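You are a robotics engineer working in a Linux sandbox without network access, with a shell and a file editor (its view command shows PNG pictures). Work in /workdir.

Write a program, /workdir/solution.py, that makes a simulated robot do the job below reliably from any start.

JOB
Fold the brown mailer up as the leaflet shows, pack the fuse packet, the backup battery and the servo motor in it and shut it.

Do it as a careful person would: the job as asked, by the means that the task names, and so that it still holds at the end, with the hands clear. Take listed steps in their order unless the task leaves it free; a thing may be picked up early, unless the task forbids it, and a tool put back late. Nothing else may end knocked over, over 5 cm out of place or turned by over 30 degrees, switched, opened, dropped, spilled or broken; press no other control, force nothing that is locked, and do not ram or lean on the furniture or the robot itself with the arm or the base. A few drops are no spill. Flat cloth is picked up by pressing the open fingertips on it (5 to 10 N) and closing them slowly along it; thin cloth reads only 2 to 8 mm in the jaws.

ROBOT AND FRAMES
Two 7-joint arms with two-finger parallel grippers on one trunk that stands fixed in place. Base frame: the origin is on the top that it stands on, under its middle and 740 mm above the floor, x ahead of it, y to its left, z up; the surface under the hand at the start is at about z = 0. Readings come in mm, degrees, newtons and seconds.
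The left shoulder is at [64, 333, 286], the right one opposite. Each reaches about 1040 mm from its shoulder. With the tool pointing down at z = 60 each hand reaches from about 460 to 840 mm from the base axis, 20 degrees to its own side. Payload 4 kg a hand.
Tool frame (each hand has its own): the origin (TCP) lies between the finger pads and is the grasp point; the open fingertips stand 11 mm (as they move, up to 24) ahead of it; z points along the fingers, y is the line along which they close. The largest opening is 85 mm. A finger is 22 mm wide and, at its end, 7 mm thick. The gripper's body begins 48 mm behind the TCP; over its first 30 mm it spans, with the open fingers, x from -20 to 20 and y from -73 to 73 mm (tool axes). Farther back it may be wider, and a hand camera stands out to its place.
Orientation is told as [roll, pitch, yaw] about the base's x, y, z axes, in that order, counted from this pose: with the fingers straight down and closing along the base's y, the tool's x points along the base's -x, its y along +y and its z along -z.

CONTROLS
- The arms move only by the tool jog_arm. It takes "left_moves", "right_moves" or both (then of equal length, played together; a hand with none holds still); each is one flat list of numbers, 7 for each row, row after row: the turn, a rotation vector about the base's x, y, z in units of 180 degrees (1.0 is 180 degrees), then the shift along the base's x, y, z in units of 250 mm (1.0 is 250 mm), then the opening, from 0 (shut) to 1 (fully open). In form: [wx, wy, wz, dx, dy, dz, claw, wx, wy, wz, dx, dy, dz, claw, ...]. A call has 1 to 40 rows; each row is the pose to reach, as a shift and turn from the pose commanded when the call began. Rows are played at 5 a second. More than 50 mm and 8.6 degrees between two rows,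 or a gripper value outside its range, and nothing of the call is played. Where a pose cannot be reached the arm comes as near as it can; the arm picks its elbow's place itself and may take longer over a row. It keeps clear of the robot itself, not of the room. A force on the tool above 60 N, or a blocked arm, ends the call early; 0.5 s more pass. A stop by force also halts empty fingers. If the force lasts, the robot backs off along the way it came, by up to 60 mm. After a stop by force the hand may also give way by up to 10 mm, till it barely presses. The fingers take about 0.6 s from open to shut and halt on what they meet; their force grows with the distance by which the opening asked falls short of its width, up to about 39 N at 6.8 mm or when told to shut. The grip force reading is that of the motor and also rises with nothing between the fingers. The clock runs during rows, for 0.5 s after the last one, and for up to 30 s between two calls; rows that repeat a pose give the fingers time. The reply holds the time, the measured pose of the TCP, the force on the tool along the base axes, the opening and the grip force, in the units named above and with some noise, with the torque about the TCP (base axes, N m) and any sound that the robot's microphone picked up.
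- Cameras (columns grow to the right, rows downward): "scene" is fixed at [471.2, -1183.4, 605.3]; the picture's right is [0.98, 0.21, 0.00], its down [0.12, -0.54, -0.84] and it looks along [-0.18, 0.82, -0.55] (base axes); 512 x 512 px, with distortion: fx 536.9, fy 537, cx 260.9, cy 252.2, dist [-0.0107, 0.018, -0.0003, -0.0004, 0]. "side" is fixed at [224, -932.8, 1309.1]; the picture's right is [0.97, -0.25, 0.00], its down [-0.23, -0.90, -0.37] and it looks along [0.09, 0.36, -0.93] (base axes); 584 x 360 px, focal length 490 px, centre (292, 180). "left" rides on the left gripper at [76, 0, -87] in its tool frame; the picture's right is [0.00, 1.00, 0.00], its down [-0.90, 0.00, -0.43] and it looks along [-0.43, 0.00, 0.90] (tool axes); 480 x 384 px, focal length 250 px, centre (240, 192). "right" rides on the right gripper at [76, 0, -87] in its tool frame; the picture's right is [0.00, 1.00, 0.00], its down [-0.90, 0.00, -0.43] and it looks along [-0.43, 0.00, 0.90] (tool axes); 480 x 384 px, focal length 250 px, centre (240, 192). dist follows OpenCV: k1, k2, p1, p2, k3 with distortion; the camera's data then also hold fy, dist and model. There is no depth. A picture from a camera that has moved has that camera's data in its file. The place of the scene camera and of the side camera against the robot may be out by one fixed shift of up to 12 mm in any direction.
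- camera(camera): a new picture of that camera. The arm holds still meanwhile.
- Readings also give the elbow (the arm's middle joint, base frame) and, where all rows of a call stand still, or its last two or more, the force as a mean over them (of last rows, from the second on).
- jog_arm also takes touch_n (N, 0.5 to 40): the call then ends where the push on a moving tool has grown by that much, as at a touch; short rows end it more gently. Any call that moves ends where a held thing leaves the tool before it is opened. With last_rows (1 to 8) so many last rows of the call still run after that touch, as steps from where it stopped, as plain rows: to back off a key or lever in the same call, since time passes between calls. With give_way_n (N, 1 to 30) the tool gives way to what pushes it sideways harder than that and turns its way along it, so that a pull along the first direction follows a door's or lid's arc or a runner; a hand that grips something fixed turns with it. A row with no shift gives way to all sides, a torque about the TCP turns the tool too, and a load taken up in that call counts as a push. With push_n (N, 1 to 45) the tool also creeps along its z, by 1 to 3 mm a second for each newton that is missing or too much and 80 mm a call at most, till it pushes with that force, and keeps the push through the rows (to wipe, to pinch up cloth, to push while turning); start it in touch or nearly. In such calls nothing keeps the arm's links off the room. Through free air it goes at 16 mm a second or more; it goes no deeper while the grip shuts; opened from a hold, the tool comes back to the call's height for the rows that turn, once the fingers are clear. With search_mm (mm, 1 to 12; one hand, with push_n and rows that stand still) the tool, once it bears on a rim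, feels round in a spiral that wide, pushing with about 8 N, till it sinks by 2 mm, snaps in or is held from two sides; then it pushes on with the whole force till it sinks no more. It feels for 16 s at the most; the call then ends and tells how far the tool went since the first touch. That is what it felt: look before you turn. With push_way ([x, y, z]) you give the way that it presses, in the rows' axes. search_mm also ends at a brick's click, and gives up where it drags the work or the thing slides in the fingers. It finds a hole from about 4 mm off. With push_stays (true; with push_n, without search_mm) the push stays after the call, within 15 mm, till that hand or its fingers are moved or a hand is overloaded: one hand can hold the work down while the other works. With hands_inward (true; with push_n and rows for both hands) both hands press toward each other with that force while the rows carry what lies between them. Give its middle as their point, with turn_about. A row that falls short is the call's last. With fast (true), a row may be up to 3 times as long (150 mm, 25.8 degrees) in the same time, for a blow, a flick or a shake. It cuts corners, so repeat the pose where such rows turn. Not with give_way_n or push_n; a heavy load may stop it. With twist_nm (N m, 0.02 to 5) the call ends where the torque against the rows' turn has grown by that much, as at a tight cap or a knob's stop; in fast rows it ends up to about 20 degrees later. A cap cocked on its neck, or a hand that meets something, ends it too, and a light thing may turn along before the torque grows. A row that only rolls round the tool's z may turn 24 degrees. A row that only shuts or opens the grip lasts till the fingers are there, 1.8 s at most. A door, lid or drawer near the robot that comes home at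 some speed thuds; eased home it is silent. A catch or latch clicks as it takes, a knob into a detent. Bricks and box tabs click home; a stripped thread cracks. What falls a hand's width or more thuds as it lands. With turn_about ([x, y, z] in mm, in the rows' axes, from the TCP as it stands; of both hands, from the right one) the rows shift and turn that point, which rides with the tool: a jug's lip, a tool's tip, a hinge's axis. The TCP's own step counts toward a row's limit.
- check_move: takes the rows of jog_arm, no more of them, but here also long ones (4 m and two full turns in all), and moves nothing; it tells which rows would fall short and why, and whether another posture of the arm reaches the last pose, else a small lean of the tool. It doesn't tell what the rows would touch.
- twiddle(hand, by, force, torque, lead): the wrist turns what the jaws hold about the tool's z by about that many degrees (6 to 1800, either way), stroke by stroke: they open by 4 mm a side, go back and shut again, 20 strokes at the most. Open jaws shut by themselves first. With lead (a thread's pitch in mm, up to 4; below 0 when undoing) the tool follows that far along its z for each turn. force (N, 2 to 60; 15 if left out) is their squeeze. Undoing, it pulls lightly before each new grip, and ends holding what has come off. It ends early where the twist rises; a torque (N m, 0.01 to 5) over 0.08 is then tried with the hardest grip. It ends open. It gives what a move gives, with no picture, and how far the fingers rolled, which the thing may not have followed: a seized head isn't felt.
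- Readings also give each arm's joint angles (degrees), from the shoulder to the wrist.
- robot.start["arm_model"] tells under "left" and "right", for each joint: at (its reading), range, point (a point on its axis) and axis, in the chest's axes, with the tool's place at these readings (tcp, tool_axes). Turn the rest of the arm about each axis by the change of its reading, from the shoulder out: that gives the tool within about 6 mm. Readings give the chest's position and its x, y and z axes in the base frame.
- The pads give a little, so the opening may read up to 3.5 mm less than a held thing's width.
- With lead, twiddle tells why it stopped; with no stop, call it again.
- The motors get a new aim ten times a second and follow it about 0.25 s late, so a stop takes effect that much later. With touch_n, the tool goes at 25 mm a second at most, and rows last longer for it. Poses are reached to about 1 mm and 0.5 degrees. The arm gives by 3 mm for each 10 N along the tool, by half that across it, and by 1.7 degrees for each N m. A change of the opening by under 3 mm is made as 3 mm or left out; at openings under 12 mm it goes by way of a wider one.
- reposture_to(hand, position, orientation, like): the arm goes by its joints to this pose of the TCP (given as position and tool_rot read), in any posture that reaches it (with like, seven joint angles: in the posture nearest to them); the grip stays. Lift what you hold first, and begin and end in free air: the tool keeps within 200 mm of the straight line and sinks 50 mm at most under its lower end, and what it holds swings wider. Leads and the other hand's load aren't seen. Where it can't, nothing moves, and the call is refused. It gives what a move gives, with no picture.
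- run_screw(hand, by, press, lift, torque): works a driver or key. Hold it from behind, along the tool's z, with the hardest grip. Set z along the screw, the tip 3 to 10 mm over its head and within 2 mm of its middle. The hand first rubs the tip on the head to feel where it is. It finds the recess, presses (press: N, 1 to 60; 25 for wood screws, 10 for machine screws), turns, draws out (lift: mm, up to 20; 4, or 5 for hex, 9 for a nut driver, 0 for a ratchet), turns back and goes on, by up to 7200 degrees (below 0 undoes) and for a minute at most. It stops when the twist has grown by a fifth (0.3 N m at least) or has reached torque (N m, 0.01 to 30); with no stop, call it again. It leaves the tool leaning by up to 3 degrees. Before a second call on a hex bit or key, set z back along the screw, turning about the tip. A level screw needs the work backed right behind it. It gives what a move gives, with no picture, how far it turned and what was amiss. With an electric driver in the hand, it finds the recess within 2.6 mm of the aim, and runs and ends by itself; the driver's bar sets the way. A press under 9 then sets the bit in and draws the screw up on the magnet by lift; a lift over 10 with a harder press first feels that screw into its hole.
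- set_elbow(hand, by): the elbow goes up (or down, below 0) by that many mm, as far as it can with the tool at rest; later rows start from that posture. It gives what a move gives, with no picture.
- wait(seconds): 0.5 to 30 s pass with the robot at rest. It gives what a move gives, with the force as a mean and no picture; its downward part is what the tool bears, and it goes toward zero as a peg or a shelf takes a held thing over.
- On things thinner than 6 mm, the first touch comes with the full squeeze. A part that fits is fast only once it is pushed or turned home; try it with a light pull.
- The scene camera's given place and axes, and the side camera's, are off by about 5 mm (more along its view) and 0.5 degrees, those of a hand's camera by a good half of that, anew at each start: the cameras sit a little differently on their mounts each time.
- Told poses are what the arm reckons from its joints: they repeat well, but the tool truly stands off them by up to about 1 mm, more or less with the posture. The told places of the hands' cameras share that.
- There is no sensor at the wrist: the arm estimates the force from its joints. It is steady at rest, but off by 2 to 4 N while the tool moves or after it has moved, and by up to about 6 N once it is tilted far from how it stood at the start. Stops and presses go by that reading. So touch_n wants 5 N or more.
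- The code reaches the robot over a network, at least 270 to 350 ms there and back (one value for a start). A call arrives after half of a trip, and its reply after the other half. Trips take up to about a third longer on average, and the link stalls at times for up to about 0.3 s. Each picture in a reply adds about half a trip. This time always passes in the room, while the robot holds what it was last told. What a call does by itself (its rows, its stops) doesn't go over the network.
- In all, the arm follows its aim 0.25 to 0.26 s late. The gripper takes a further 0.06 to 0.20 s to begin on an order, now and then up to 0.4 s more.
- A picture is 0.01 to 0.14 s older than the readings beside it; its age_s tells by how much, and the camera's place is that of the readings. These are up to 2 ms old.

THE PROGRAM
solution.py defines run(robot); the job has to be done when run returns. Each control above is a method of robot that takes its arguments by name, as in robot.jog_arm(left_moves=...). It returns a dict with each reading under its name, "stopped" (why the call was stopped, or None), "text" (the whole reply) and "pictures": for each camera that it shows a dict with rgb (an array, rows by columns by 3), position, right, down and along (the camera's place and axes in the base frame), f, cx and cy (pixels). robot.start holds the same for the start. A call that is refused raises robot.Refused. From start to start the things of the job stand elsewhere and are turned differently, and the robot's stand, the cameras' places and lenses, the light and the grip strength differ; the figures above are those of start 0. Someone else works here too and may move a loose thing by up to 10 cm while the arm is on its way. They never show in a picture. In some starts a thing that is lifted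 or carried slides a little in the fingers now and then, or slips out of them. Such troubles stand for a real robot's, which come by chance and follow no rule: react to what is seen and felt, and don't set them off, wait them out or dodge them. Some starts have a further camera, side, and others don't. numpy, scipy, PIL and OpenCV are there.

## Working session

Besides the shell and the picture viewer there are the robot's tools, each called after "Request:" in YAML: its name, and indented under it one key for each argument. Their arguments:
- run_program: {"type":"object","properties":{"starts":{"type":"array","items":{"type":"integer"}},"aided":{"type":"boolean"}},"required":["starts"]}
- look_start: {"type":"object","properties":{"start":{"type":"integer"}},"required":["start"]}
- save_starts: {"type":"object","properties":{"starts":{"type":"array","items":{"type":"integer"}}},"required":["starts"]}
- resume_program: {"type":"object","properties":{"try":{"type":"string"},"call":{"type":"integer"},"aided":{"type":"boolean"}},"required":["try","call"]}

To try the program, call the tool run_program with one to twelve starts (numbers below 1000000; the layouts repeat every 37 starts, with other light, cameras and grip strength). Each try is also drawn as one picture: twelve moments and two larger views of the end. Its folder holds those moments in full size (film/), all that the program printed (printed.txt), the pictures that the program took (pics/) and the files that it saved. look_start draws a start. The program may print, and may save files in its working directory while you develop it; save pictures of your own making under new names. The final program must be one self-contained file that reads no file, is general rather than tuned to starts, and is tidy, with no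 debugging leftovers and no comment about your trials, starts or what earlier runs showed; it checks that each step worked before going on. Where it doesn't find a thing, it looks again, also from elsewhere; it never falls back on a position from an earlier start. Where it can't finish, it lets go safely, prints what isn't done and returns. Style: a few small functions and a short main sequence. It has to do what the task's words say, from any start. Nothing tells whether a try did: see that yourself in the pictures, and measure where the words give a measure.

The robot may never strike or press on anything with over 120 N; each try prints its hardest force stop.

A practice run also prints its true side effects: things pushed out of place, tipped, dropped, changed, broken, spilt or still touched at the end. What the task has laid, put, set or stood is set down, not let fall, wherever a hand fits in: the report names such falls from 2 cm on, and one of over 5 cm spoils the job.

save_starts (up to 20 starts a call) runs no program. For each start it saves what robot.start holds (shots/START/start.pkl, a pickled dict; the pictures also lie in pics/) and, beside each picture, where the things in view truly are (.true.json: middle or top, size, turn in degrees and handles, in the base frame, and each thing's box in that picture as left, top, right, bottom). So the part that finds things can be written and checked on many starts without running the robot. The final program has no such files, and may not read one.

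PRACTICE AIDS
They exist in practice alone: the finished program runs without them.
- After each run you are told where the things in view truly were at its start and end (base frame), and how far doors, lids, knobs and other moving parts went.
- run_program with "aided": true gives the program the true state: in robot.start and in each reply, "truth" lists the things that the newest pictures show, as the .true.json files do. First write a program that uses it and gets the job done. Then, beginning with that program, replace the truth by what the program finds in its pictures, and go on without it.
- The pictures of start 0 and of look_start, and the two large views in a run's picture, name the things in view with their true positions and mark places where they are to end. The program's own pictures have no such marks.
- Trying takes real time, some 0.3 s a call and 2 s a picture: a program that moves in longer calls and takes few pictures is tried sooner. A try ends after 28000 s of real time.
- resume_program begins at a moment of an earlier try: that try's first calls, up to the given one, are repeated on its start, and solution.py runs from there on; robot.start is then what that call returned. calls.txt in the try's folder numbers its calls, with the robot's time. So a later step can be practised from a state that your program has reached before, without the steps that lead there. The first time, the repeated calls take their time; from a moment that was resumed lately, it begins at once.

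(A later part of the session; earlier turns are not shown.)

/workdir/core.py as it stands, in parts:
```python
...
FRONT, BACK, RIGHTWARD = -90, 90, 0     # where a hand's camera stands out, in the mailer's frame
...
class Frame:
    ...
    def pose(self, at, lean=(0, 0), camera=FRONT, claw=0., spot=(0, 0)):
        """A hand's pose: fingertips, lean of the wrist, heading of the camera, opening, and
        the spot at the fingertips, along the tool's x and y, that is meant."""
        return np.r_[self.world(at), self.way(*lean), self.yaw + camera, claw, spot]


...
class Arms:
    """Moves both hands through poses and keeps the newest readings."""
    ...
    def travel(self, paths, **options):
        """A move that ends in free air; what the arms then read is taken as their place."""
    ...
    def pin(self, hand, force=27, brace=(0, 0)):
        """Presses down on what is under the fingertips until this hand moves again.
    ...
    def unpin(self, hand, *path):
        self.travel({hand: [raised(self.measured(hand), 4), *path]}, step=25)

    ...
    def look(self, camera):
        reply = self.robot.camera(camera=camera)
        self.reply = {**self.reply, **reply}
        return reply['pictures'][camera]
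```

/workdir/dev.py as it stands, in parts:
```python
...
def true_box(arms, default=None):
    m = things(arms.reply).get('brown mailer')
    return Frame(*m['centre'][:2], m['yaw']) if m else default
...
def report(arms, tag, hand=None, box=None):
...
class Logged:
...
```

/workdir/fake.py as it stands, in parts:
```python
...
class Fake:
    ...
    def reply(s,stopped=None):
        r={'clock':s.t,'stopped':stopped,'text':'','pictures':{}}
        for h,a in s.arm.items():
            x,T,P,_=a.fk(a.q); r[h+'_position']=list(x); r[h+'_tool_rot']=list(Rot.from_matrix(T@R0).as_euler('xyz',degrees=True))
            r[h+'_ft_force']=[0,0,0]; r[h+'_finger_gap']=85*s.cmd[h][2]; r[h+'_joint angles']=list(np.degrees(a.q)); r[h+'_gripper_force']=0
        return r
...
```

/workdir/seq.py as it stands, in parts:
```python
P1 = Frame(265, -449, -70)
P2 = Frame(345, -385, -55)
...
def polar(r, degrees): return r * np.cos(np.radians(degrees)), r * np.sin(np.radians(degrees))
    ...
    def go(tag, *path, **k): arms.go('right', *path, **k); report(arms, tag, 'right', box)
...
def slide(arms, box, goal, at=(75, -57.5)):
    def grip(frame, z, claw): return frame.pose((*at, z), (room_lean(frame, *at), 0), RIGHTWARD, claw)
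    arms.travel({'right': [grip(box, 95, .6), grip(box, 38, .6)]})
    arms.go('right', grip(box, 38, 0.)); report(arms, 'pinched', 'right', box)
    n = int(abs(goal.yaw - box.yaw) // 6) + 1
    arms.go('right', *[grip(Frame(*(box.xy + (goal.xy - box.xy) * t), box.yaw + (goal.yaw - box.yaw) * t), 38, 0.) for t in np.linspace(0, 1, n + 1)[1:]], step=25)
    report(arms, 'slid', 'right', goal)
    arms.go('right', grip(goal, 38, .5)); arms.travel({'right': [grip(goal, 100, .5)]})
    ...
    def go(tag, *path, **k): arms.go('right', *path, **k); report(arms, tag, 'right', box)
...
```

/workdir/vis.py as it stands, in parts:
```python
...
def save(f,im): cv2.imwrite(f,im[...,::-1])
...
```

```bash
cd /workdir; ls runs/025_start33 runs/025_start33/film runs/025_start33/pics; cat vis.py mont.py fake.py tryfake.py; ls runs/003_start0
```

```text
runs/025_start33:
calls.txt
film
film.png
pics
printed.txt
solution.py

runs/025_start33/film:
00_56s.png
01_56s.png
02_62s.png
03_68s.png
04_73s.png
05_79s.png
06_88s.png
07_92s.png
08_103s.png
09_109s.png
10_111s.png
11_112s.png

runs/025_start33/pics:
026_scene.json
026_scene.png
042_scene.json
042_scene.png
048_scene.json
048_scene.png
055_scene.json
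055_scene.png
import numpy as np, cv2, pickle, json
def project(pic,P):
    d=np.asarray(P,float)-np.asarray(pic['position'])
    z=d@np.asarray(pic['along']); x=d@np.asarray(pic['right'])/z; y=d@np.asarray(pic['down'])/z
    if 'dist' in pic:
        k1,k2,p1,p2,k3=pic['dist']; r2=x*x+y*y; s=1+k1*r2+k2*r2**2+k3*r2**3
        x,y=x*s+2*p1*x*y+p2*(r2+2*x*x), y*s+p1*(r2+2*y*y)+2*p2*x*y
    u=pic['cx']+pic['f']*x; v=pic['cy']+pic.get('fy',pic['f'])*y
    return np.where(z>1,u,-1e4),np.where(z>1,v,-1e4)
def ortho(pic,c,yaw,ur,vr,res,z=0,off=-0.5):
    us=np.arange(ur[0],ur[1],res); vs=np.arange(vr[1],vr[0],-res)
    U,V=np.meshgrid(us,vs); a=np.radians(yaw)
    P=np.stack([c[0]+U*np.cos(a)-V*np.sin(a),c[1]+U*np.sin(a)+V*np.cos(a),np.full_like(U,z,dtype=float)],-1)
    u,v=project(pic,P)
    return cv2.remap(pic['rgb'],(u+off).astype('f4'),(v+off).astype('f4'),cv2.INTER_CUBIC)
def grid(im,ur,vr,res,step):
    im=im.copy(); o=im.copy()
    for u in range(int(np.ceil(ur[0]/step))*step,ur[1],step):
        x=int(round((u-ur[0])/res)); cv2.line(o,(x,0),(x,im.shape[0]),(0,255,255),1); cv2.putText(im,str(u),(x+2,12),0,.4,(255,255,0))
    for v in range(int(np.ceil(vr[0]/step))*step,vr[1],step):
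        y=int(round((vr[1]-v)/res)); cv2.line(o,(0,y),(im.shape[1],y),(0,255,255),1); cv2.putText(im,str(v),(2,y-2),0,.4,(255,255,0))
    return cv2.addWeighted(im,.75,o,.25,0)
def save(f,im): cv2.imwrite(f,im[...,::-1])
def loadpic(base):
    p=json.load(open(base+'.json')); p['rgb']=cv2.imread(base+'.png')[...,::-1].copy(); return p
import sys, numpy as np
from PIL import Image, ImageDraw
def montage(files, out, cols=3, scale=1.0, crop=None, labels=None):
    ims=[]
    for i,f in enumerate(files):
        im=Image.open(f).convert('RGB') if isinstance(f,str) else Image.fromarray(f)
        if crop: im=im.crop(crop)
        im=im.resize((int(im.width*scale),int(im.height*scale)),Image.LANCZOS)
        d=ImageDraw.Draw(im); d.text((3,3),labels[i] if labels else (f[-32:] if isinstance(f,str) else str(i)),fill=(255,255,0))
        ims.append(im)
    w=max(i.width for i in ims);h=max(i.height for i in ims)
    rows=(len(ims)+cols-1)//cols
    M=Image.new('RGB',(w*cols,h*rows))
    for k,im in enumerate(ims): M.paste(im,((k%cols)*w,(k//cols)*h))
    M.save(out)
if __name__=='__main__':
    out=sys.argv[1]; cols=int(sys.argv[2]); scale=float(sys.argv[3])
    montage(sys.argv[4:],out,cols,scale)
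"""kinematic stand-in for the robot: reach, joint limits, clearances"""
import pickle, numpy as np
from scipy.spatial.transform import Rotation as Rot
R0=np.diag([-1.,1,-1])
def rv(w): 
    t=np.linalg.norm(w)
    if t<1e-12: return np.eye(3)
    k=w/t; K=np.array([[0,-k[2],k[1]],[k[2],0,-k[0]],[-k[1],k[0],0]]); return np.eye(3)+np.sin(t)*K+(1-np.cos(t))*K@K
class Arm:
    def __init__(s,m):
        s.at=np.radians(m['at']); s.q=s.at.copy(); s.lim=np.radians(m['range']); s.P=np.array(m['point'])+[0,0,285.6]; s.A=np.array(m['axis'])
        s.tcp=np.array(m['tcp'])+[0,0,285.6]; s.T=Rot.from_matrix(np.array(m['tool_axes']).T).as_matrix()
    def fk(s,q):
        R=np.eye(3); t=np.zeros(3); P=[];A=[]
        for i in range(7):
            P.append(R@s.P[i]+t); A.append(R@s.A[i]); Ri=rv(s.A[i]*(q[i]-s.at[i])); t=R@(s.P[i]-Ri@s.P[i])+t; R=R@Ri
        return R@s.tcp+t,R@s.T,np.array(P),np.array(A)
    def ik(s,p,R,n=12):
        q=s.q.copy()
        for it in range(n):
            x,T,P,A=s.fk(q); e=np.r_[p-x,200*Rot.from_matrix(R@T.T).as_rotvec()]
            J=np.vstack([np.cross(A,x-P).T,200*A.T]); Ji=J.T@np.linalg.inv(J@J.T+25*np.eye(6))
            z=np.zeros(7); z[2]=-.1*q[2] if it<3 else 0
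            q=np.clip(q+np.clip(Ji@e+z-Ji@(J@z),-.3,.3),s.lim[:,0],s.lim[:,1])
            if it>3 and np.abs(e).max()<.05: break
        s.q=q; x,T,P,A=s.fk(q); return np.linalg.norm(p-x),np.degrees(Rot.from_matrix(R@T.T).magnitude())
    def balls(s,claw):
        x,T,P,A=s.fk(s.q); g=claw*42.5; B=[]
        for sg in(1,-1): B+=[(0,sg*(g+3),12,11),(0,sg*(g+5),-8,12),(0,sg*(g*.75+14),-32,20),(0,sg*(g*.55+30),-65,22)]
        B+=[(0,0,-70,25),(0,0,-110,40),(-42,0,-95,16),(-42,0,-118,16),(78,0,-100,20),(55,0,-120,12),(58,0,-152,25),(58,30,-152,22),(58,-30,-152,22),(0,0,-160,40),(0,0,-210,42),(0,0,-260,45)]
        B=np.array(B,float); out=[np.c_[x+B[:,:3]@T.T,B[:,3]]]
        for a,b,r in((P[5],P[3],48),(P[3],P[1],52),(P[1],P[1]*[1,1,0],50)):
            out.append(np.c_[np.linspace(a,b,8),np.full(8,r)])
        return np.vstack(out)
class Fake:
    class Refused(Exception): pass
    def __init__(s,start,verbose=True):
        s.start=pickle.load(open(f'shots/{start}/start.pkl','rb')); s.arm={h:Arm(s.start['arm_model'][h]) for h in('left','right')}
        s.cmd={h:s.arm[h].fk(s.arm[h].q)[:2]+(1.,) for h in s.arm}; s.t=0; s.verbose=verbose; s.log=[]; s.n=0
    def reply(s,stopped=None):
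        r={'clock':s.t,'stopped':stopped,'text':'','pictures':{}}
        for h,a in s.arm.items():
            x,T,P,_=a.fk(a.q); r[h+'_position']=list(x); r[h+'_tool_rot']=list(Rot.from_matrix(T@R0).as_euler('xyz',degrees=True))
            r[h+'_ft_force']=[0,0,0]; r[h+'_finger_gap']=85*s.cmd[h][2]; r[h+'_joint angles']=list(np.degrees(a.q)); r[h+'_gripper_force']=0
        return r
    def wait(s,seconds): s.t+=seconds+.4; return s.reply()
    def camera(s,camera): s.t+=.5; r=s.reply(); r['pictures']={camera:None}; return r
    def jog_arm(s,left_moves=None,right_moves=None,touch_n=None,**k):
        mv={h:np.reshape(m,(-1,7)) for h,m in(('left',left_moves),('right',right_moves)) if m is not None}; c0=dict(s.cmd); s.n+=1
        N=len(next(iter(mv.values()))); assert N<=40; worst={h:(0,0) for h in mv}; gap=(1e9,); stopped=None; Q={h:[] for h in mv}; low=1e9; base=1e9
        for i in range(N):
            for h,m in mv.items():
                p=c0[h][0]+m[i,3:6]*250; R=rv(m[i,:3]*np.pi)@c0[h][1]; d=np.linalg.norm(p-s.cmd[h][0])
                assert d<=50.01 and np.degrees(Rot.from_matrix(R@s.cmd[h][1].T).magnitude())<=8.61
                if touch_n:
                    s.t+=max(0,d/25-.2)
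                    if (p+R[:,2]*(24-13*m[i,6]**2))[2]<1: stopped='touch'
                s.cmd[h]=(p,R,m[i,6]); worst[h]=np.maximum(worst[h],s.arm[h].ik(p,R)); Q[h].append(np.degrees(s.arm[h].q))
            L,Rr=(s.arm[h].balls(s.cmd[h][2]) for h in('left','right'))
            D=np.linalg.norm(L[:,None,:3]-Rr[None,:,:3],axis=2)-L[:,None,3]-Rr[None,:,3]
            if D.min()<gap[0]: gap=(round(D.min()),)+tuple(int(v) for v in np.unravel_index(D.argmin(),D.shape))
            for X in(L,Rr): low=min(low,(X[:20,2]-X[:20,3])[[2,3,6,7,10,11,12,13,14,15,16]].min())
            base=min(base,(np.linalg.norm(Rr[:20,None,:3]-Rr[None,-12:,:3],axis=2)-Rr[:20,None,3]-Rr[None,-12:,3]).min())
            s.t+=.2
            if stopped: break
        s.t+=.9
        msg=''
        for h in mv:
            q=np.array(Q[h]); bad='  <<<<< SHORT %s'%np.round(worst[h]) if max(worst[h])>1 else ''
            msg+=f' {h[0]}: J4 {q[:,3].min():.0f}..{q[:,3].max():.0f} J5 {q[:,4].min():.0f}..{q[:,4].max():.0f} J6 {q[:,5].min():.0f}..{q[:,5].max():.0f} J7 {q[:,6].min():.0f}..{q[:,6].max():.0f}{bad}'
        warn='SHORT' in msg or gap[0]<25 or low<0 or base<25
        s.log.append(warn)
        if s.verbose or warn: print(f'[{s.n} t={s.t:.0f}]{msg} gap {gap} low {low:.0f} self {base:.0f}')
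        return s.reply(stopped)
import sys, fake, tab, importlib, io, contextlib
import solution
s=int(sys.argv[1]); f=fake.Fake(s, len(sys.argv)>2); f.start['truth']=list(tab.truth(s).values())
solution.report=lambda *a,**k: print('--',a[1]) if len(sys.argv)>2 else None
solution.run(f); print('t',f.t)
calls.txt
film
film.png
leaf1.pkl
leaf2.pkl
pics
printed.txt
solution.py
top1.pkl
top2.pkl
top3.pkl
top4.pkl
top5.pkl
```

```bash
cd /workdir; python3 -c "
import json,glob
f=sorted(glob.glob('shots/33/pics/*scene*true.json'))
print(f)
for x in json.load(open(f[0])): print(json.dumps(x)[:420])
" | head -40
```

```text
['shots/33/pics/000_scene.true.json']
"time_s"
"things"
```

```bash
cd /workdir; python3 -c "
import json,glob
f=sorted(glob.glob('shots/33/pics/*scene*true.json'))
for x in json.load(open(f[0]))['things']: print(json.dumps(x)[:330])
" | head -40; python3 mont.py v/a.png 2 0.8 runs/025_start33/film/11_112s.png runs/025_start33/pics/055_scene.png; python3 -c "
from PIL import Image
print(Image.open('/workdir/runs/025_start33/film/11_112s.png').size, Image.open('/workdir/runs/025_start33/film.png').size)"
```

```text
{"name": "brown mailer", "centre": [318.0, -444.0, 2.0], "size": [196.0, 115.0, 3.0], "yaw": -69.0, "tilt": 0, "foot_top_z": [0.0, 3.0], "box": [222, 218, 288, 297]}
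{"name": "fuse packet", "centre": [503.0, -657.0, 9.0], "size": [62.0, 36.0, 17.0], "yaw": -113.0, "tilt": 0, "foot_top_z": [0.0, 17.0], "box": [301, 352, 343, 397]}
{"name": "brown mailer inside", "top": [322.0, -442.0, 3.0], "size": [152.0, 88.0], "yaw": -69.0}
{"name": "backup battery", "centre": [641.0, -555.0, 9.0], "size": [52.0, 33.0, 17.0], "yaw": -105.0, "tilt": 0, "foot_top_z": [0.0, 17.0], "box": [405, 327, 435, 361]}
{"name": "servo motor", "centre": [449.0, -722.0, 9.0], "size": [54.0, 41.0, 18.0], "yaw": 118.0, "tilt": 0, "foot_top_z": [0.0, 18.0], "box": [265, 382, 294, 420]}
{"name": "leaflet", "centre": [607.0, -165.0, 133.0], "size": [420.0, 193.0, 265.0], "yaw": -42.0, "tilt": 0, "foot_top_z": [0.0, 265.0], "box": [334, 26, 522, 276]}
{"name": "brown mailer right back ear", "centre": [443.0, -526.0, 2.0], "handles": [[446.0, -546.0, 2.0]], "moves": "turns", "axis": [-0.94, -0.35, 0.0], "pivot": [436.0, -501.0, 2.0], "now": 0.0, "shut_open": [90.0, 0.0], "box": [290, 291, 323, 318]}
{"name": "brown mailer right lid wing", "centre": [523.0, -485.0, 2.0], "handles": [[541.0, -502.0, 2.0]], "moves": "turns", "axis": [-0.94, -0.35, 0.0], "pivot": [512.0, -464.0, 2.0], "now": 0.0, "shut_open": [90.0, 0.0], "box": [325, 286, 382, 312]}
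{"name": "brown mailer right outer wall", "centre": [364.0, -565.0, 2.0], "moves": "turns", "axis": [-0.94, -0.35, 0.0], "pivot": [353.0, -536.0, 2.0], "now": -0.0, "shut_open": [90.0, 0.0], "box": [222, 294, 292, 327]}
{"name": "brown mailer back wall", "centre": [402.0, -412.0, 2.0], "moves": "turns", "axis": [0.35, -0.94, 0.0], "pivot": [372.0, -423.0, 2.0], "now": -0.0, "shut_open": [90.0, 0.0], "box": [281, 218, 324, 294]}
{"name": "brown mailer right wall top", "centre": [376.0, -598.0, 2.0], "moves": "turns", "axis": [-0.94, -0.35, 0.0], "pivot": [375.0, -595.0, 2.0], "now": 0.0, "shut_open": [90.0, 0.0], "box": [225, 323, 290, 329]}
{"name": "brown mailer lid", "centre": [484.0, -382.0, 2.0], "moves": "turns", "axis": [0.35, -0.94, 0.0], "pivot": [431.0, -401.0, 2.0], "now": -0.0, "shut_open": [90.0, 0.0], "box": [312, 219, 385, 289]}
{"name": "brown mailer right inner wall", "centre": [388.0, -630.0, 2.0], "handles": [[396.0, -652.0, 2.0]], "moves": "turns", "axis": [-0.94, -0.35, 0.0], "pivot": [377.0, -601.0, 2.0], "now": 0.0, "shut_open": [90.0, 0.0], "box": [225, 327, 291, 362]}
{"name": "brown mailer right front ear", "centre": [278.0, -587.0, 2.0], "handles": [[289.0, -604.0, 2.0]], "moves": "turns", "axis": [-0.94, -0.35, 0.0], "pivot": [267.0, -564.0, 2.0], "now": -0.0, "shut_open": [90.0, 0.0], "box": [189, 296, 222, 322]}
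{"name": "brown mailer tuck flap", "centre": [562.0, -352.0, 2.0], "handles": [[581.0, -345.0, 2.0]], "moves": "turns", "axis": [0.35, -0.94, 0.0], "pivot": [536.0, -362.0, 2.0], "now": -0.0, "shut_open": [90.0, 0.0], "box": [369, 220, 413, 284]}
{"name": "brown mailer front wall", "centre": [235.0, -475.0, 2.0], "moves": "turns", "axis": [-0.35, 0.94, 0.0], "pivot": [264.0, -464.0, 2.0], "now": 0.0, "shut_open": [90.0, 0.0], "box": [187, 221, 223, 297]}
(640, 400) (1280, 1000)
```

View /workdir/v/a.png

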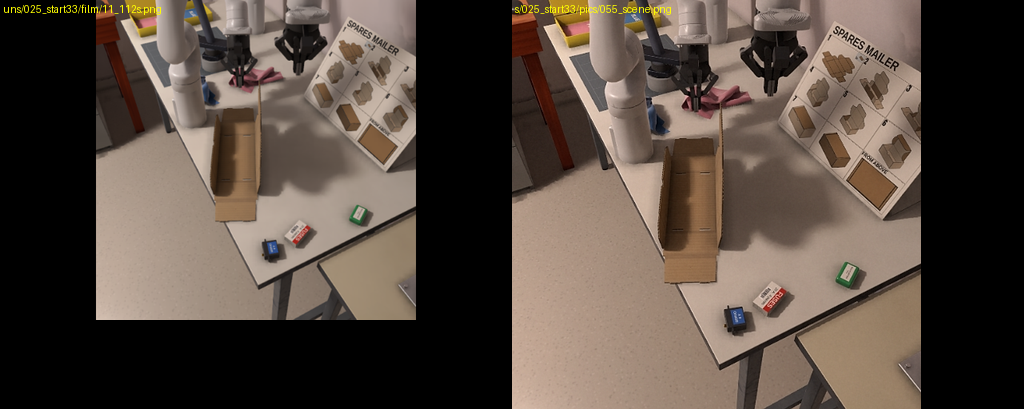

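```bash
cd /workdir; python3 -c "
import pickle, vis, cv2, numpy as np
a=pickle.load(open('runs/003_start0/leaf1.pkl','rb')); b=pickle.load(open('runs/003_start0/leaf2.pkl','rb'))
im=np.hstack([a['rgb'],b['rgb']]); im=cv2.resize(im,None,fx=1.4,fy=1.4,interpolation=cv2.INTER_CUBIC); vis.save('v/a.png',im)"; ls v | head -80
```

```text
a.png
b.png
f.png
m.png
```

View /workdir/v/a.png

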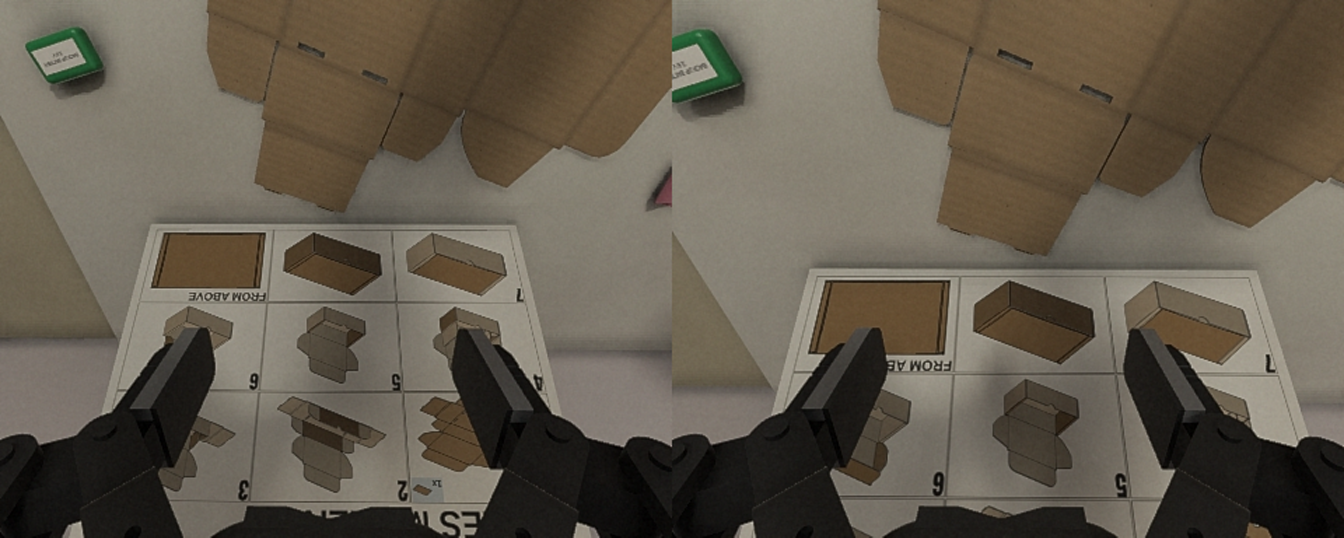

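```bash
cd /workdir; cat runs/025_start33/printed.txt | cut -c1-220; cat runs/023_start33/printed.txt | cut -c1-220 | head -20; cat tab.py allfake.py
```

```text
touch t66 [266, -450, 2] -70.0 front=83 | r [-40 294   1] F[0 1 2]
edge t68 [266, -450, 2] -70.0 front=83 | r [-40 287   2] F[ 2  8 -1]
c25 t71 [266, -450, 2] -70.0 back=10 front=83 lid=18 tuck=8 | r [-39 262  97] F[3 9 2]
off t73 [266, -450, 2] -70.0 front=83 lid=2 | r [-40 292   3] F[1 2 0]
p20 t76 [264, -451, 2] -71.0 back=8 front=83 lid=14 tuck=3 | r [-40 266  62] F[1 7 0]
p45 t78 [264, -451, 2] -71.0 back=26 front=83 lid=23 tuck=5 | r [-40 211 143] F[ 2  2 -1]
p75 t80 [264, -451, 2] -71.0 back=57 front=83 lid=23 tuck=4 | r [-40 111 201] F[ 1  2 -2]
p110 t81 [264, -451, 2] -71.0 back=97 front=83 lid=20 tuck=4 | r [-40 -20 194] F[0 3 0]
off t86 [264, -451, 2] -71.0 back=41 front=83 lid=8 | r [-20 233  90] F[1 2 0]
b70 t88 [264, -451, 2] -71.0 back=60 lid=10 | r [-20 107  45] F[1 3 0]
b90 t89 [264, -451, 2] -71.0 back=86 lid=9 | r [-20  60  46] F[0 5 1]
over t92 [263, -451, 2] -71.0 back=136 front=83 LBE=-2 lid=9 | r [-20  24  31] F[0 5 7]
dwell t103 [263, -451, 2] -71.0 back=137 front=83 LBE=-4 lid=9 RBE=-4
free t106 [263, -451, 2] -71.0 back=80 front=83 lid=9 | r [-20 148  90] F[0 0 0]
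     resync left [ 0.3  1.   6.2  0.2 -1.6  0.   0.   0.   0. ]
back done t111 [263, -449, 2] -71.0 lid=9
edge t17 [321, -444, 2] -68.0  | r [  73 -117    0] F[  4 -17   3]
lift t20 [322, -444, 2] -68.0 front=45 | r [  73 -101   45] F[  3 -12   4]
     resync right [ 3.2  4.6 -1.6 -0.5 -0.4  0.4  0.   0. ]
over t27 [322, -444, 2] -68.0 front=138 LFE=-6 RFE=-6 | r [ 70 -21  34] F[ 1 -5  7]
dwell t38 [322, -445, 2] -68.0 front=139 LFE=-9 RFE=-9
free t40 [322, -445, 2] -68.0 front=83 | r [ 70 -82  95] F[ 1  1 -2]
     resync left [ 0.6  1.3 -3.3 -1.6 -1.2 -0.   0.   0. ]
left away t46 [321, -444, 2] -68.0 front=83
pinched t51 [322, -445, 2] -69.0 front=90 | r [ 75 -57  38] F[ 1  0 -2] gap 2.7
slid t53 [266, -449, 7] -70.0 tilt 3 front=90 RBE=2 ROW=3 | r [ 76 -56  40] F[2 3 2] gap 2.7
at P1 t56 [266, -449, 2] -70.0 front=83
touch t66 [266, -450, 2] -70.0 front=83 | r [-39 294   0] F[1 0 0]
edge t68 [266, -450, 2] -70.0 front=83 | r [-39 289   1] F[2 8 0]
c10 t71 [266, -450, 2] -70.0 back=5 front=83 lid=7 tuck=2 | r [-39 284  41] F[ 2  8 -2]
c25 t73 [265, -450, 2] -70.0 back=7 front=83 lid=22 tuck=8 | r [-38 262  96] F[ 2 10  3]
c49 t75 [265, -450, 2] -70.0 front=83 lid=8 | r [-40 199 163] F[ 1  3 -3]
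off t78 [265, -450, 2] -70.0 front=83 lid=8 | r [-40 286  49] F[1 0 0]
p45 t80 [265, -450, 2] -70.0 front=83 lid=8 | r [-39 213 130] F[ 1  2 -2]
p75 t83 [265, -450, 2] -70.0 front=83 lid=8 | r [-39 114 187] F[2 0 0]
b90 t87 [265, -450, 2] -70.0 front=83 lid=8 | r [-40  60  46] F[ 0  2 -1]
import json,glob,pickle,numpy as np
def truth(s):
    T={}
    for f in glob.glob(f'shots/{s}/pics/*.true.json'):
        for t in json.load(open(f))['things']: T[t['name']]=t
    return T
if __name__=='__main__':
  names=set()
  for s in range(37):
    T=truth(s); names|=set(T)
    d=pickle.load(open(f'shots/{s}/start.pkl','rb'))
    m=T['brown mailer']; i=T.get('brown mailer inside',{})
    l=T.get('leaflet',{})
    print(s,m['centre'][:2],m['size'],m['yaw'],i.get('size'),'| leaf',l.get('centre'),l.get('yaw'),'|',*[ (T[n]['centre'][:2],T[n]['yaw']) if n in T else None for n in('fuse packet','backup battery','servo motor')], list(d['pictures'])[3:])
  print(names)
import sys, fake, tab, solution
solution.report=lambda *a,**k: None
for s in (map(int,sys.argv[1:]) if sys.argv[1:] else range(37)):
    f=fake.Fake(s, False); T=tab.truth(s); f.start['truth']=list(T.values()); print('==',s,T['brown mailer']['centre'][:2],T['brown mailer']['yaw'],end=' ')
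    solution.run(f)
```

```bash
cd /workdir; cat > seq2.py <<'EOF'
HAND = {1: 'right', -1: 'left'}
def hold_base(arms, box, side, u=25):
    hand = HAND[side]; spot = box.pose((side * u, 0, 14), (side * 20, 0))
    arms.travel({hand: [box.pose((side * (u + 45), 0, 130), (side * 20, 0)), spot]})
    arms.pin(hand); report(arms, 'pinned', hand, box)
def let_go_base(arms, box, side, u=25):
    arms.unpin(HAND[side], box.pose((side * (u + 35), 0, 100), (side * 20, 0)), box.pose((side * 190, -10, 130), (side * 30, 0)))
def fold_ears(arms, box, side, most=160):
    hand = HAND[side]
    for wall in (-1, 1):
        def at(u, v, z, inward=0): return box.pose((side * u, wall * v, z), (side * 35, -wall * inward))
        def arc(d):
            c, s = polar(1, d); off = 1.5 + 11 * abs(c) + 6 * abs(s)
            return at(95 + 38 * c + off * s, 59 - 38 * s + off * c, 14, np.interp(d, [100, 150], [0, 18]))
        arms.travel({hand: [at(185, 0, 60), at(185, 105, 35), at(135, 100, 14)]})
        arms.go(hand, *[arc(d) for d in range(0, 91, 15)], step=20); report(arms, 'e90', hand, box)
        arms.go(hand, *[arc(d) for d in (*range(100, most, 10), most)], step=20, rest=10); report(arms, 'emax', hand, box)
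        arms.travel({hand: [arc(135), arc(110), arc(85), at(150, 10, 30)]}, step=20); report(arms, 'efree', hand, box)
def run(robot):
    robot = Logged(robot); arms = Arms(robot); box = true_box(arms, P1)
    arms.travel({'left': [P2.pose((-250, 0, 130), (-25, 0))]})
    slide(arms, box, P2); arms.look('scene'); box = true_box(arms, P2); report(arms, 'at P2')
    arms.travel({'right': [box.pose((190, -30, 130), (30, 0))]})
    hold_base(arms, box, -1)
    fold_ears(arms, box, 1); arms.look('scene'); report(arms, 'right ears')
    let_go_base(arms, box, -1)
    arms.travel({'right': [box.pose((160, 0, 130), (25, 0))]})
    hold_base(arms, box, 1)
    fold_ears(arms, box, -1); arms.look('scene'); report(arms, 'left ears')
EOF
cat > tf2.py <<'EOF'
"""offline check of a resumed program: tf2.py"""
import sys, fake, tab, numpy as np, solution as S
f=fake.Fake(33, len(sys.argv)>1)
S.report=lambda *a,**k: print('--',a[1]) if len(sys.argv)>1 else None
a=S.Arms(f); v=f.verbose; f.verbose=False
a.travel({'left':[S.P1.pose((-250,10,70),(-35,0),0)],'right':[S.P1.pose((-20,157,280),(0,0),0)]}); f.verbose=v
f.start=dict(f.reply()); S.run(f); print('t',f.t)
EOF
cat core.py dev.py seq.py seq2.py > solution.py; python3 tf2.py v | cut -c1-170
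```

```text
[2 t=7] l: J4 112..121 J5 -36..3 J6 -10..20 J7 34..63 gap (80, 12, 37) low 101 self 237
[3 t=10] r: J4 106..134 J5 -7..-0 J6 23..69 J7 -58..-11 gap (90, 12, 37) low 70 self 150
[4 t=11] r: J4 134..134 J5 -7..-7 J6 24..24 J7 -12..-12 gap (90, 12, 37) low 74 self 150
-- pinched
[5 t=13] r: J4 129..134 J5 -6..-2 J6 22..24 J7 -24..-14 gap (90, 12, 37) low 74 self 150
-- slid
[6 t=14] r: J4 129..129 J5 -2..-2 J6 23..23 J7 -25..-25 gap (91, 12, 37) low 71 self 169
[7 t=16] r: J4 126..128 J5 -2..-1 J6 29..36 J7 -26..-25 gap (91, 12, 37) low 102 self 171
-- at P2
[8 t=20] r: J4 70..122 J5 -13..-3 J6 40..92 J7 -101..-29 gap (91, 12, 37) low 136 self 186
[9 t=23] l: J4 61..104 J5 2..3 J6 24..46 J7 65..72 gap (59, 16, 33) low 42 self 283
[10 t=24] l: J4 61..61 J5 4..5 J6 38..39 J7 70..71 gap (81, 20, 33) low 28 self 283
[11 t=27] l: J4 62..63 J5 5..7 J6 36..37 J7 69..70 gap (86, 20, 33) low 14 self 283
-- pinned
[12 t=29] r: J4 66..86 J5 -14..-8 J6 75..91 J7 -103..-94 gap (80, 20, 33) low 14 self 275
[13 t=31] r: J4 83..88 J5 -11..-9 J6 72..76 J7 -103..-97 gap (86, 20, 33) low 14 self 265
-- e90
[14 t=36] r: J4 87..89 J5 -12..-2 J6 71..77 J7 -118..-103 gap (65, 20, 33) low 14 self 243
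-- emax
[15 t=38] r: J4 76..88 J5 -10..-4 J6 72..81 J7 -115..-105 gap (73, 20, 33) low 14 self 252
-- efree
[16 t=40] r: J4 53..71 J5 -15..-10 J6 82..93 J7 -115..-106 gap (65, 20, 33) low 14 self 293
[17 t=43] r: J4 70..84 J5 -15..-14 J6 74..81 J7 -112..-106 gap (67, 20, 33) low 14 self 272
-- e90
[18 t=47] r: J4 86..100 J5 -28..-14 J6 61..73 J7 -106..-86 gap (77, 7, 2) low 14 self 260
-- emax
[19 t=49] r: J4 74..95 J5 -25..-15 J6 66..82 J7 -104..-91 gap (74, 20, 33) low 14 self 263
-- efree
-- right ears
[20 t=53] l: J4 61..103 J5 7..19 J6 22..48 J7 50..69 gap (42, 16, 33) low 30 self 290
     resync left [ 3.  -4.3 27.   0.  -0.  -0.   0.   0.   0. ]
[21 t=55] r: J4 77..80 J5 -13..-11 J6 82..82 J7 -106..-104 gap (55, 12, 35) low 84 self 266
[22 t=57] r: J4 88..115 J5 -14..-10 J6 44..76 J7 -111..-108 gap (55, 12, 35) low 42 self 212
[23 t=59] r: J4 115..115 J5 -14..-14 J6 42..43 J7 -109..-108 gap (55, 12, 35) low 28 self 212
[24 t=61] r: J4 115..115 J5 -15..-14 J6 40..41 J7 -108..-107 gap (55, 12, 35) low 14 self 215
-- pinned
[25 t=64] l: J4 95..114 J5 17..24 J6 -4..14 J7 32..45 gap (-41, 12, 40) low 14 self 217
[26 t=66] l: J4 97..101 J5 20..25 J6 -1..4 J7 34..38 gap (-27, 12, 40) low 14 self 217
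-- e90
[27 t=71] l: J4 93..96 J5 25..39 J6 -7..2 J7 38..44 gap (45, 12, 40) low 14 self 217
-- emax
[28 t=73] l: J4 96..107 J5 25..34 J6 -6..1 J7 35..39 gap (41, 12, 40) low 14 self 217
-- efree
[29 t=75] l: J4 110..120 J5 25..28 J6 -17..-4 J7 36..46 gap (59, 12, 39) low 14 self 217
[30 t=78] l: J4 100..110 J5 18..26 J6 -11..-2 J7 47..49 gap (83, 12, 40) low 14 self 217
-- e90
[31 t=82] l: J4 84..99 J5 17..41 J6 -2..21 J7 24..49 gap (48, 20, 35) low 14 self 217
-- emax
[32 t=84] l: J4 89..109 J5 40..45 J6 -7..15 J7 21..22 gap (67, 14, 40) low 14 self 217
-- efree
-- left ears
t 84.70000000000046
```

```bash
cd /workdir; sed -i 's/^P2 = .*/P2 = Frame(385, -335, -55)/' seq.py
python3 - <<'EOF'
s=open('seq2.py').read()
s=s.replace("arms.travel({hand: [at(185, 0, 60), at(185, 105, 35), at(135, 100, 14)]})","arms.travel({hand: [at(185, 0, 40), at(185, 100, 30), at(135, 95, 14)] if wall > 0 else [at(140, 90, 100), at(135, 90, 14)]})")
open('seq2.py','w').write(s)
EOF
cat core.py dev.py seq.py seq2.py > solution.py; python3 tf2.py v | cut -c1-170 | grep -v '^--'
```

```text
[2 t=7] l: J4 119..122 J5 -35..4 J6 -10..16 J7 34..69 gap (110, 12, 37) low 101 self 237
[3 t=10] r: J4 106..134 J5 -7..-0 J6 23..69 J7 -58..-11 gap (151, 12, 37) low 70 self 150
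[4 t=11] r: J4 134..134 J5 -7..-7 J6 24..24 J7 -12..-12 gap (151, 12, 37) low 74 self 150
[5 t=14] r: J4 126..134 J5 -6..-3 J6 22..25 J7 -35..-15 gap (152, 12, 37) low 74 self 149
[6 t=15] r: J4 126..126 J5 -2..-2 J6 25..25 J7 -35..-35 gap (152, 12, 37) low 71 self 181
[7 t=16] r: J4 123..125 J5 -2..-1 J6 31..37 J7 -36..-36 gap (152, 12, 37) low 102 self 183
[8 t=20] r: J4 69..119 J5 -16..-4 J6 41..92 J7 -106..-39 gap (152, 12, 37) low 136 self 197
[9 t=23] l: J4 70..111 J5 2..3 J6 20..41 J7 72..77 gap (105, 16, 33) low 42 self 283
[10 t=25] l: J4 70..70 J5 3..4 J6 32..33 J7 76..77 gap (133, 20, 33) low 28 self 283
[11 t=27] l: J4 71..72 J5 4..5 J6 30..31 J7 75..76 gap (137, 20, 33) low 14 self 283
[12 t=29] r: J4 74..85 J5 -15..-13 J6 74..89 J7 -105..-100 gap (143, 20, 33) low 14 self 252
[13 t=32] r: J4 82..86 J5 -15..-13 J6 72..75 J7 -107..-102 gap (115, 6, 0) low 14 self 268
[14 t=36] r: J4 82..87 J5 -16..-6 J6 71..79 J7 -123..-107 gap (77, 7, 2) low 14 self 250
[15 t=38] r: J4 74..86 J5 -13..-8 J6 72..81 J7 -119..-109 gap (90, 7, 2) low 14 self 258
[16 t=40] r: J4 48..64 J5 -18..-13 J6 84..94 J7 -120..-111 gap (111, 20, 32) low 14 self 307
[17 t=43] r: J4 65..81 J5 -18..-17 J6 74..83 J7 -117..-111 gap (114, 20, 32) low 14 self 279
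[18 t=47] r: J4 83..99 J5 -33..-17 J6 59..73 J7 -111..-90 gap (77, 7, 2) low 14 self 267
[19 t=49] r: J4 72..94 J5 -29..-18 J6 65..83 J7 -108..-95 gap (90, 7, 2) low 14 self 268
[20 t=53] l: J4 70..110 J5 5..15 J6 17..43 J7 59..75 gap (86, 16, 32) low 30 self 294
     resync left [ 3.  -4.3 27.   0.  -0.  -0.   0.   0.   0. ]
[21 t=55] r: J4 75..78 J5 -17..-14 J6 82..82 J7 -112..-109 gap (119, 12, 35) low 84 self 270
[22 t=57] r: J4 86..111 J5 -17..-13 J6 45..77 J7 -117..-114 gap (118, 12, 35) low 42 self 222
[23 t=59] r: J4 111..112 J5 -17..-17 J6 43..45 J7 -115..-114 gap (118, 12, 35) low 28 self 227
[24 t=61] r: J4 111..111 J5 -18..-18 J6 42..43 J7 -114..-113 gap (118, 12, 35) low 14 self 230
[25 t=63] l: J4 105..109 J5 18..19 J6 -4..13 J7 40..53 gap (32, 12, 40) low 14 self 232
[26 t=66] l: J4 105..109 J5 18..20 J6 -8..-6 J7 42..49 gap (50, 12, 40) low 14 self 232
[27 t=70] l: J4 99..104 J5 20..41 J6 -10..-6 J7 45..52 gap (77, 6, 3) low 14 self 232
[28 t=72] l: J4 102..115 J5 19..35 J6 -11..-7 J7 45..49 gap (90, 6, 3) low 14 self 232
[29 t=74] l: J4 115..125 J5 17..25 J6 -22..-14 J7 51..59 gap (133, 12, 40) low 14 self 232
[30 t=77] l: J4 107..115 J5 12..22 J6 -16..-8 J7 59..63 gap (115, 4, 2) low 14 self 232
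[31 t=81] l: J4 94..106 J5 4..16 J6 -8..8 J7 47..63 gap (77, 6, 3) low 14 self 232
[32 t=83] l: J4 98..116 J5 16..21 J6 -12..3 J7 48..55 gap (90, 6, 3) low 14 self 232
t 83.90000000000045
```

Request:
resume_program:
  try: "runs/025_start33"
  call: 39
  aided: true

```text
start 33: the program crashed; ended at 119 s after 2 calls; force stops 1, the hardest at 69 N; side effects: spares mailer lid is still touched; picture: runs/026_start33/film.png
truly, at the start (base frame, mm): brown mailer middle [318.0, -444.0, 2.0], turned -69.0 degrees; fuse packet middle [503.0, -657.0, 9.0], turned -113.0 degrees; brown mailer inside top [322.0, -442.0, 3.0], turned -69.0 degrees; backup battery middle [641.0, -555.0, 9.0], turned -105.0 degrees; servo motor middle [449.0, -722.0, 9.0], turned 118.0 degrees; leaflet middle [607.0, -165.0, 133.0], turned -42.0 degrees; brown mailer right back ear middle [443.0, -526.0, 2.0], turned to 0.0 degrees (shut 90.0, open 0.0); brown mailer right lid wing middle [523.0, -485.0, 2.0], turned to 0.0 degrees (shut 90.0, open 0.0); brown mailer right outer wall middle [364.0, -565.0, 2.0], turned to -0.0 degrees (shut 90.0, open 0.0); brown mailer back wall middle [402.0, -412.0, 2.0], turned to -0.0 degrees (shut 90.0, open 0.0); brown mailer right wall top middle [376.0, -598.0, 2.0], turned to 0.0 degrees (shut 90.0, open 0.0); brown mailer lid middle [484.0, -382.0, 2.0], turned to -0.0 degrees (shut 90.0, open 0.0); brown mailer right inner wall middle [388.0, -630.0, 2.0], turned to 0.0 degrees (shut 90.0, open 0.0); brown mailer right front ear middle [278.0, -587.0, 2.0], turned to -0.0 degrees (shut 90.0, open 0.0); brown mailer tuck flap middle [562.0, -352.0, 2.0], turned to -0.0 degrees (shut 90.0, open 0.0); brown mailer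 front wall middle [235.0, -475.0, 2.0], turned to 0.0 degrees (shut 90.0, open 0.0)
truly, at the end (base frame, mm): brown mailer middle [260.0, -464.0, 16.0], turned -73.0 degrees; fuse packet middle [503.0, -657.0, 9.0], turned -113.0 degrees; brown mailer inside top [264.0, -463.0, 19.0], turned -73.0 degrees; backup battery middle [641.0, -555.0, 9.0], turned -105.0 degrees; servo motor middle [449.0, -722.0, 9.0], turned 118.0 degrees; brown mailer right lid wing middle [237.0, -586.0, 61.0], turned to -1.3 degrees (shut 90.0, open 0.0); brown mailer lid middle [206.0, -480.0, 60.0], turned to 23.2 degrees (shut 90.0, open 0.0); brown mailer right front ear middle [230.0, -599.0, 29.0], turned to -0.7 degrees (shut 90.0, open 0.0); brown mailer front wall middle [195.0, -484.0, 30.0], turned to 80.6 degrees (shut 90.0, open 0.0); brown mailer right outer wall middle [298.0, -588.0, 17.0], turned to 2.3 degrees (shut 90.0, open 0.0); brown mailer right back ear middle [324.0, -570.0, 47.0], turned to -7.5 degrees (shut 90.0, open 0.0); brown mailer tuck flap middle [126.0, -505.0, 63.0], turned to 1.3 degrees (shut 90.0, open 0.0); brown mailer back wall middle [286.0, -456.0, 44.0], turned to 139.8 degrees (shut 90.0, open 0.0); brown mailer right wall top middle [307.0, -622.0, 19.0], turned to 0.5 degrees (shut 90.0, open 0.0); brown mailer right inner wall middle [317.0, -655.0, 20.0], turned to 0.0 degrees (shut 90.0, open 0.0); pink cloth middle [181.0, -59.0, 17.0], its own corners [[122.0, -114.0, 1.0], [200.0, -96.0, 1.0], [264.0, 38.0, 1.0], [152.0, 24.0, 6.0]], 26% lying open
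truly, parts that move: brown mailer right back ear turns from 90 (shut) to 0 (open) degrees: 0 at the start, -7.5 to 1.3 on the way, -7.5 at the end; brown mailer right lid wing turns from 90 (shut) to 0 (open) degrees: 0 at the start, -1.3 to 1.3 on the way, -1.3 at the end; brown mailer right outer wall turns from 90 (shut) to 0 (open) degrees: -0 at the start, -0 to 2.3 on the way, 2.3 at the end; brown mailer back wall turns from 90 (shut) to 0 (open) degrees: -0 at the start, -0 to 139.8 on the way, 139.8 at the end; brown mailer right wall top turns from 90 (shut) to 0 (open) degrees: 0 at the start, 0 to 0.5 on the way, 0.5 at the end; brown mailer lid turns from 90 (shut) to 0 (open) degrees: -0 at the start, -0 to 23.4 on the way, 23.2 at the end; brown mailer right inner wall turns from 90 (shut) to 0 (open) degrees: 0 at the start, 0 to 0 on the way, 0 at the end; brown mailer right front ear turns from 90 (shut) to 0 (open) degrees: -0 at the start, -0.8 to -0 on the way, -0.7 at the end
   #2 jog_arm ['stopped in row 10 (right hand): the force on the tool passed its limit at 69 N (the readings are from after the stop); the commanded pose is now the measured one']
Traceback (most recent call last):
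  File "solution.py", line 309, in run
    slide(arms, box, P2); arms.look('scene'); box = true_box(arms, P2); report(arms, 'at P2')
    ~~~~~^^^^^^^^^^^^^^^
  File "solution.py", line 253, in slide
    arms.travel({'right': [grip(box, 95, .6), grip(box, 38, .6)]})
    ~~~~~~~~~~~^^^^^^^^^^^^^^^^^^^^^^^^^^^^^^^^^^^^^^^^^^^^^^^^^^^
  File "solution.py", line 164, in travel
    raise Unfinished('a hand met something on its way')
<run_path>.Unfinished: a hand met something on its way
```

```bash
cd /workdir; python3 - <<'EOF'
s=open('seq2.py').read()
s=s.replace("arms.travel({'left': [P2.pose((-250, 0, 130), (-25, 0))]})","arms.travel({'left': [P2.pose((-250, 0, 130), (-25, 0))], 'right': [box.pose((75, -57.5, 270), camera=RIGHTWARD)]})")
open('seq2.py','w').write(s)
EOF
cat core.py dev.py seq.py seq2.py > solution.py; python3 tf2.py | cut -c1-170 | grep -v '^--'
```

```text
     resync left [ 3.  -4.3 27.   0.  -0.  -0.   0.   0.   0. ]
t 83.30000000000044
```

Request:
resume_program:
  try: "runs/025_start33"
  call: 39
  aided: true

```text
start 33: the program ran to its end; ended at 195 s after 34 calls; force stops 0; side effects: spares mailer is still touched; picture: runs/027_start33/film.png
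truly, at the start (base frame, mm): brown mailer middle [318.0, -444.0, 2.0], turned -69.0 degrees; fuse packet middle [503.0, -657.0, 9.0], turned -113.0 degrees; brown mailer inside top [322.0, -442.0, 3.0], turned -69.0 degrees; backup battery middle [641.0, -555.0, 9.0], turned -105.0 degrees; servo motor middle [449.0, -722.0, 9.0], turned 118.0 degrees; leaflet middle [607.0, -165.0, 133.0], turned -42.0 degrees; brown mailer right back ear middle [443.0, -526.0, 2.0], turned to 0.0 degrees (shut 90.0, open 0.0); brown mailer right lid wing middle [523.0, -485.0, 2.0], turned to 0.0 degrees (shut 90.0, open 0.0); brown mailer right outer wall middle [364.0, -565.0, 2.0], turned to -0.0 degrees (shut 90.0, open 0.0); brown mailer back wall middle [402.0, -412.0, 2.0], turned to -0.0 degrees (shut 90.0, open 0.0); brown mailer right wall top middle [376.0, -598.0, 2.0], turned to 0.0 degrees (shut 90.0, open 0.0); brown mailer lid middle [484.0, -382.0, 2.0], turned to -0.0 degrees (shut 90.0, open 0.0); brown mailer right inner wall middle [388.0, -630.0, 2.0], turned to 0.0 degrees (shut 90.0, open 0.0); brown mailer right front ear middle [278.0, -587.0, 2.0], turned to -0.0 degrees (shut 90.0, open 0.0); brown mailer tuck flap middle [562.0, -352.0, 2.0], turned to -0.0 degrees (shut 90.0, open 0.0); brown mailer front wall middle [235.0, -475.0, 2.0], turned to 0.0 degrees (shut 90.0, open 0.0)
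truly, at the end (base frame, mm): brown mailer middle [387.0, -338.0, 2.0], turned -56.0 degrees; fuse packet middle [503.0, -657.0, 9.0], turned -113.0 degrees; brown mailer inside top [391.0, -335.0, 3.0], turned -56.0 degrees; backup battery middle [641.0, -555.0, 9.0], turned -105.0 degrees; servo motor middle [449.0, -722.0, 9.0], turned 118.0 degrees; brown mailer left wall top middle [294.0, -202.0, 2.0], turned to 1.0 degrees (shut 90.0, open 0.0); brown mailer left inner wall middle [275.0, -173.0, 2.0], turned to -0.0 degrees (shut 90.0, open 0.0); brown mailer left outer wall middle [314.0, -230.0, 2.0], turned to 0.2 degrees (shut 90.0, open 0.0); brown mailer back wall middle [444.0, -299.0, 31.0], turned to 70.1 degrees (shut 90.0, open 0.0); brown mailer front wall middle [333.0, -375.0, 32.0], turned to 73.9 degrees (shut 90.0, open 0.0); brown mailer right back ear middle [478.0, -392.0, 39.0], turned to 87.4 degrees (shut 90.0, open 0.0); brown mailer left back ear middle [368.0, -231.0, 38.0], turned to 79.9 degrees (shut 90.0, open 0.0); brown mailer right front ear middle [408.0, -441.0, 38.0], turned to 84.4 degrees (shut 90.0, open 0.0); brown mailer left front ear middle [298.0, -280.0, 38.0], turned to 83.7 degrees (shut 90.0, open 0.0); brown mailer right outer wall middle [461.0, -445.0, 2.0], turned to 0.4 degrees (shut 90.0, open 0.0); brown mailer left lid wing middle [390.0, -209.0, 119.0], turned to 39.5 degrees (shut 90.0, open 0.0)
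truly, parts that move: brown mailer right back ear turns from 90 (shut) to 0 (open) degrees: 0 at the start, -1 to 158.5 on the way, 87.4 at the end; brown mailer right lid wing turns from 90 (shut) to 0 (open) degrees: 0 at the start, 0 to 75.9 on the way, 51 at the end; brown mailer right outer wall turns from 90 (shut) to 0 (open) degrees: -0 at the start, -0 to 0.6 on the way, 0.4 at the end; brown mailer back wall turns from 90 (shut) to 0 (open) degrees: -0 at the start, -0 to 88.3 on the way, 70.1 at the end; brown mailer right wall top turns from 90 (shut) to 0 (open) degrees: 0 at the start, 0 to 0.5 on the way, 0.5 at the end; brown mailer lid turns from 90 (shut) to 0 (open) degrees: -0 at the start, -0 to 8.9 on the way, 7.7 at the end; brown mailer right inner wall turns from 90 (shut) to 0 (open) degrees: 0 at the start, 0 to 0 on the way, -0 at the end; brown mailer right front ear turns from 90 (shut) to 0 (open) degrees: -0 at the start, -0.8 to 152.3 on the way, 84.4 at the end
pinched t120 [264, -451, 2] -71.0 back=77 front=90 lid=9 | r [ 75 -58  37] F[ 1  0 -1] gap 2.7
slid t123 [385, -335, 2] -55.0 tilt 1 back=76 front=90 lid=9 | r [ 74 -57  39] F[ 1 -1  1] gap 3.3
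at P2 t126 [385, -335, 2] -54.0 back=76 front=83 lid=9
pinned t137 [385, -335, 2] -54.0 back=76 front=83 lid=9 | l [-25   0   3] F[-6  3 26]
e90 t142 [385, -335, 2] -54.0 back=76 front=84 lid=9 RFE=91 | r [102 -20  14] F[ 3 -1 -2]
emax t146 [385, -336, 2] -54.0 back=76 front=76 lid=9 RFE=152 | r [ 63 -32  14] F[2 0 0]
efree t148 [385, -336, 2] -54.0 back=76 front=76 RFE=84 | r [149  -9  30] F[ 0 -2 -1]
e90 t153 [385, -337, 2] -55.0 back=88 front=76 RBE=91 RFE=84 RLW=76 | r [102  21  14] F[5 2 0]
emax t157 [385, -337, 2] -55.0 back=77 front=76 lid=8 RBE=158 RFE=84 RLW=63 | r [63 33 14] F[ 1 -3 -2]
efree t159 [385, -337, 2] -55.0 back=76 front=76 RBE=88 RFE=84 RLW=51 | r [150  10  30] F[ 1 -1 -1]
right ears t159 [385, -337, 2] -55.0 back=76 front=76 RBE=88 RFE=84 RLW=51
     resync left [-0.6  0.1  5.4  1.  -1.   0.1  0.   0.   0. ]
pinned t172 [384, -336, 2] -55.0 back=76 front=76 lid=8 RBE=88 RFE=84 RLW=51 | r [24  0  3] F[-8 -4 27]
e90 t176 [386, -337, 2] -55.0 back=75 front=85 LFE=86 lid=8 RBE=88 RFE=84 | l [-103  -20   15] F[-4  0  0]
emax t180 [386, -337, 2] -55.0 back=75 front=74 LFE=151 lid=8 RBE=88 RFE=84 | l [-64 -32  14] F[-2  5  0]
efree t182 [386, -337, 2] -55.0 back=75 front=74 LFE=84 lid=8 RBE=88 RFE=84 | l [-151  -10   30] F[-1  2  0]
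     resync left [ 0.3  2.   0.2 -0.1  0.1  0.   0.   0.   0. ]
e90 t187 [387, -338, 2] -56.0 back=75 front=74 LBE=86 LFE=84 LLW=72 RBE=87 RFE=84 | l [-101   20   15] F[-4  3  1]
emax t191 [387, -338, 2] -56.0 back=70 front=74 LBE=144 LFE=84 LLW=40 RBE=87 RFE=84 | l [-63  32  15] F[-1  1 -1]
     resync left [-0.1 -1.9  0.5 -0.2  0.  -0.2  0.   0.   0. ]
efree t194 [387, -338, 2] -56.0 back=70 front=74 LBE=80 LFE=84 LLW=40 RBE=87 RFE=84 | l [-149    9   30] F[-1  2 -1]
left ears t194 [387, -338, 2] -56.0 back=70 front=74 LBE=80 LFE=84 LLW=40 RBE=87 RFE=84
```

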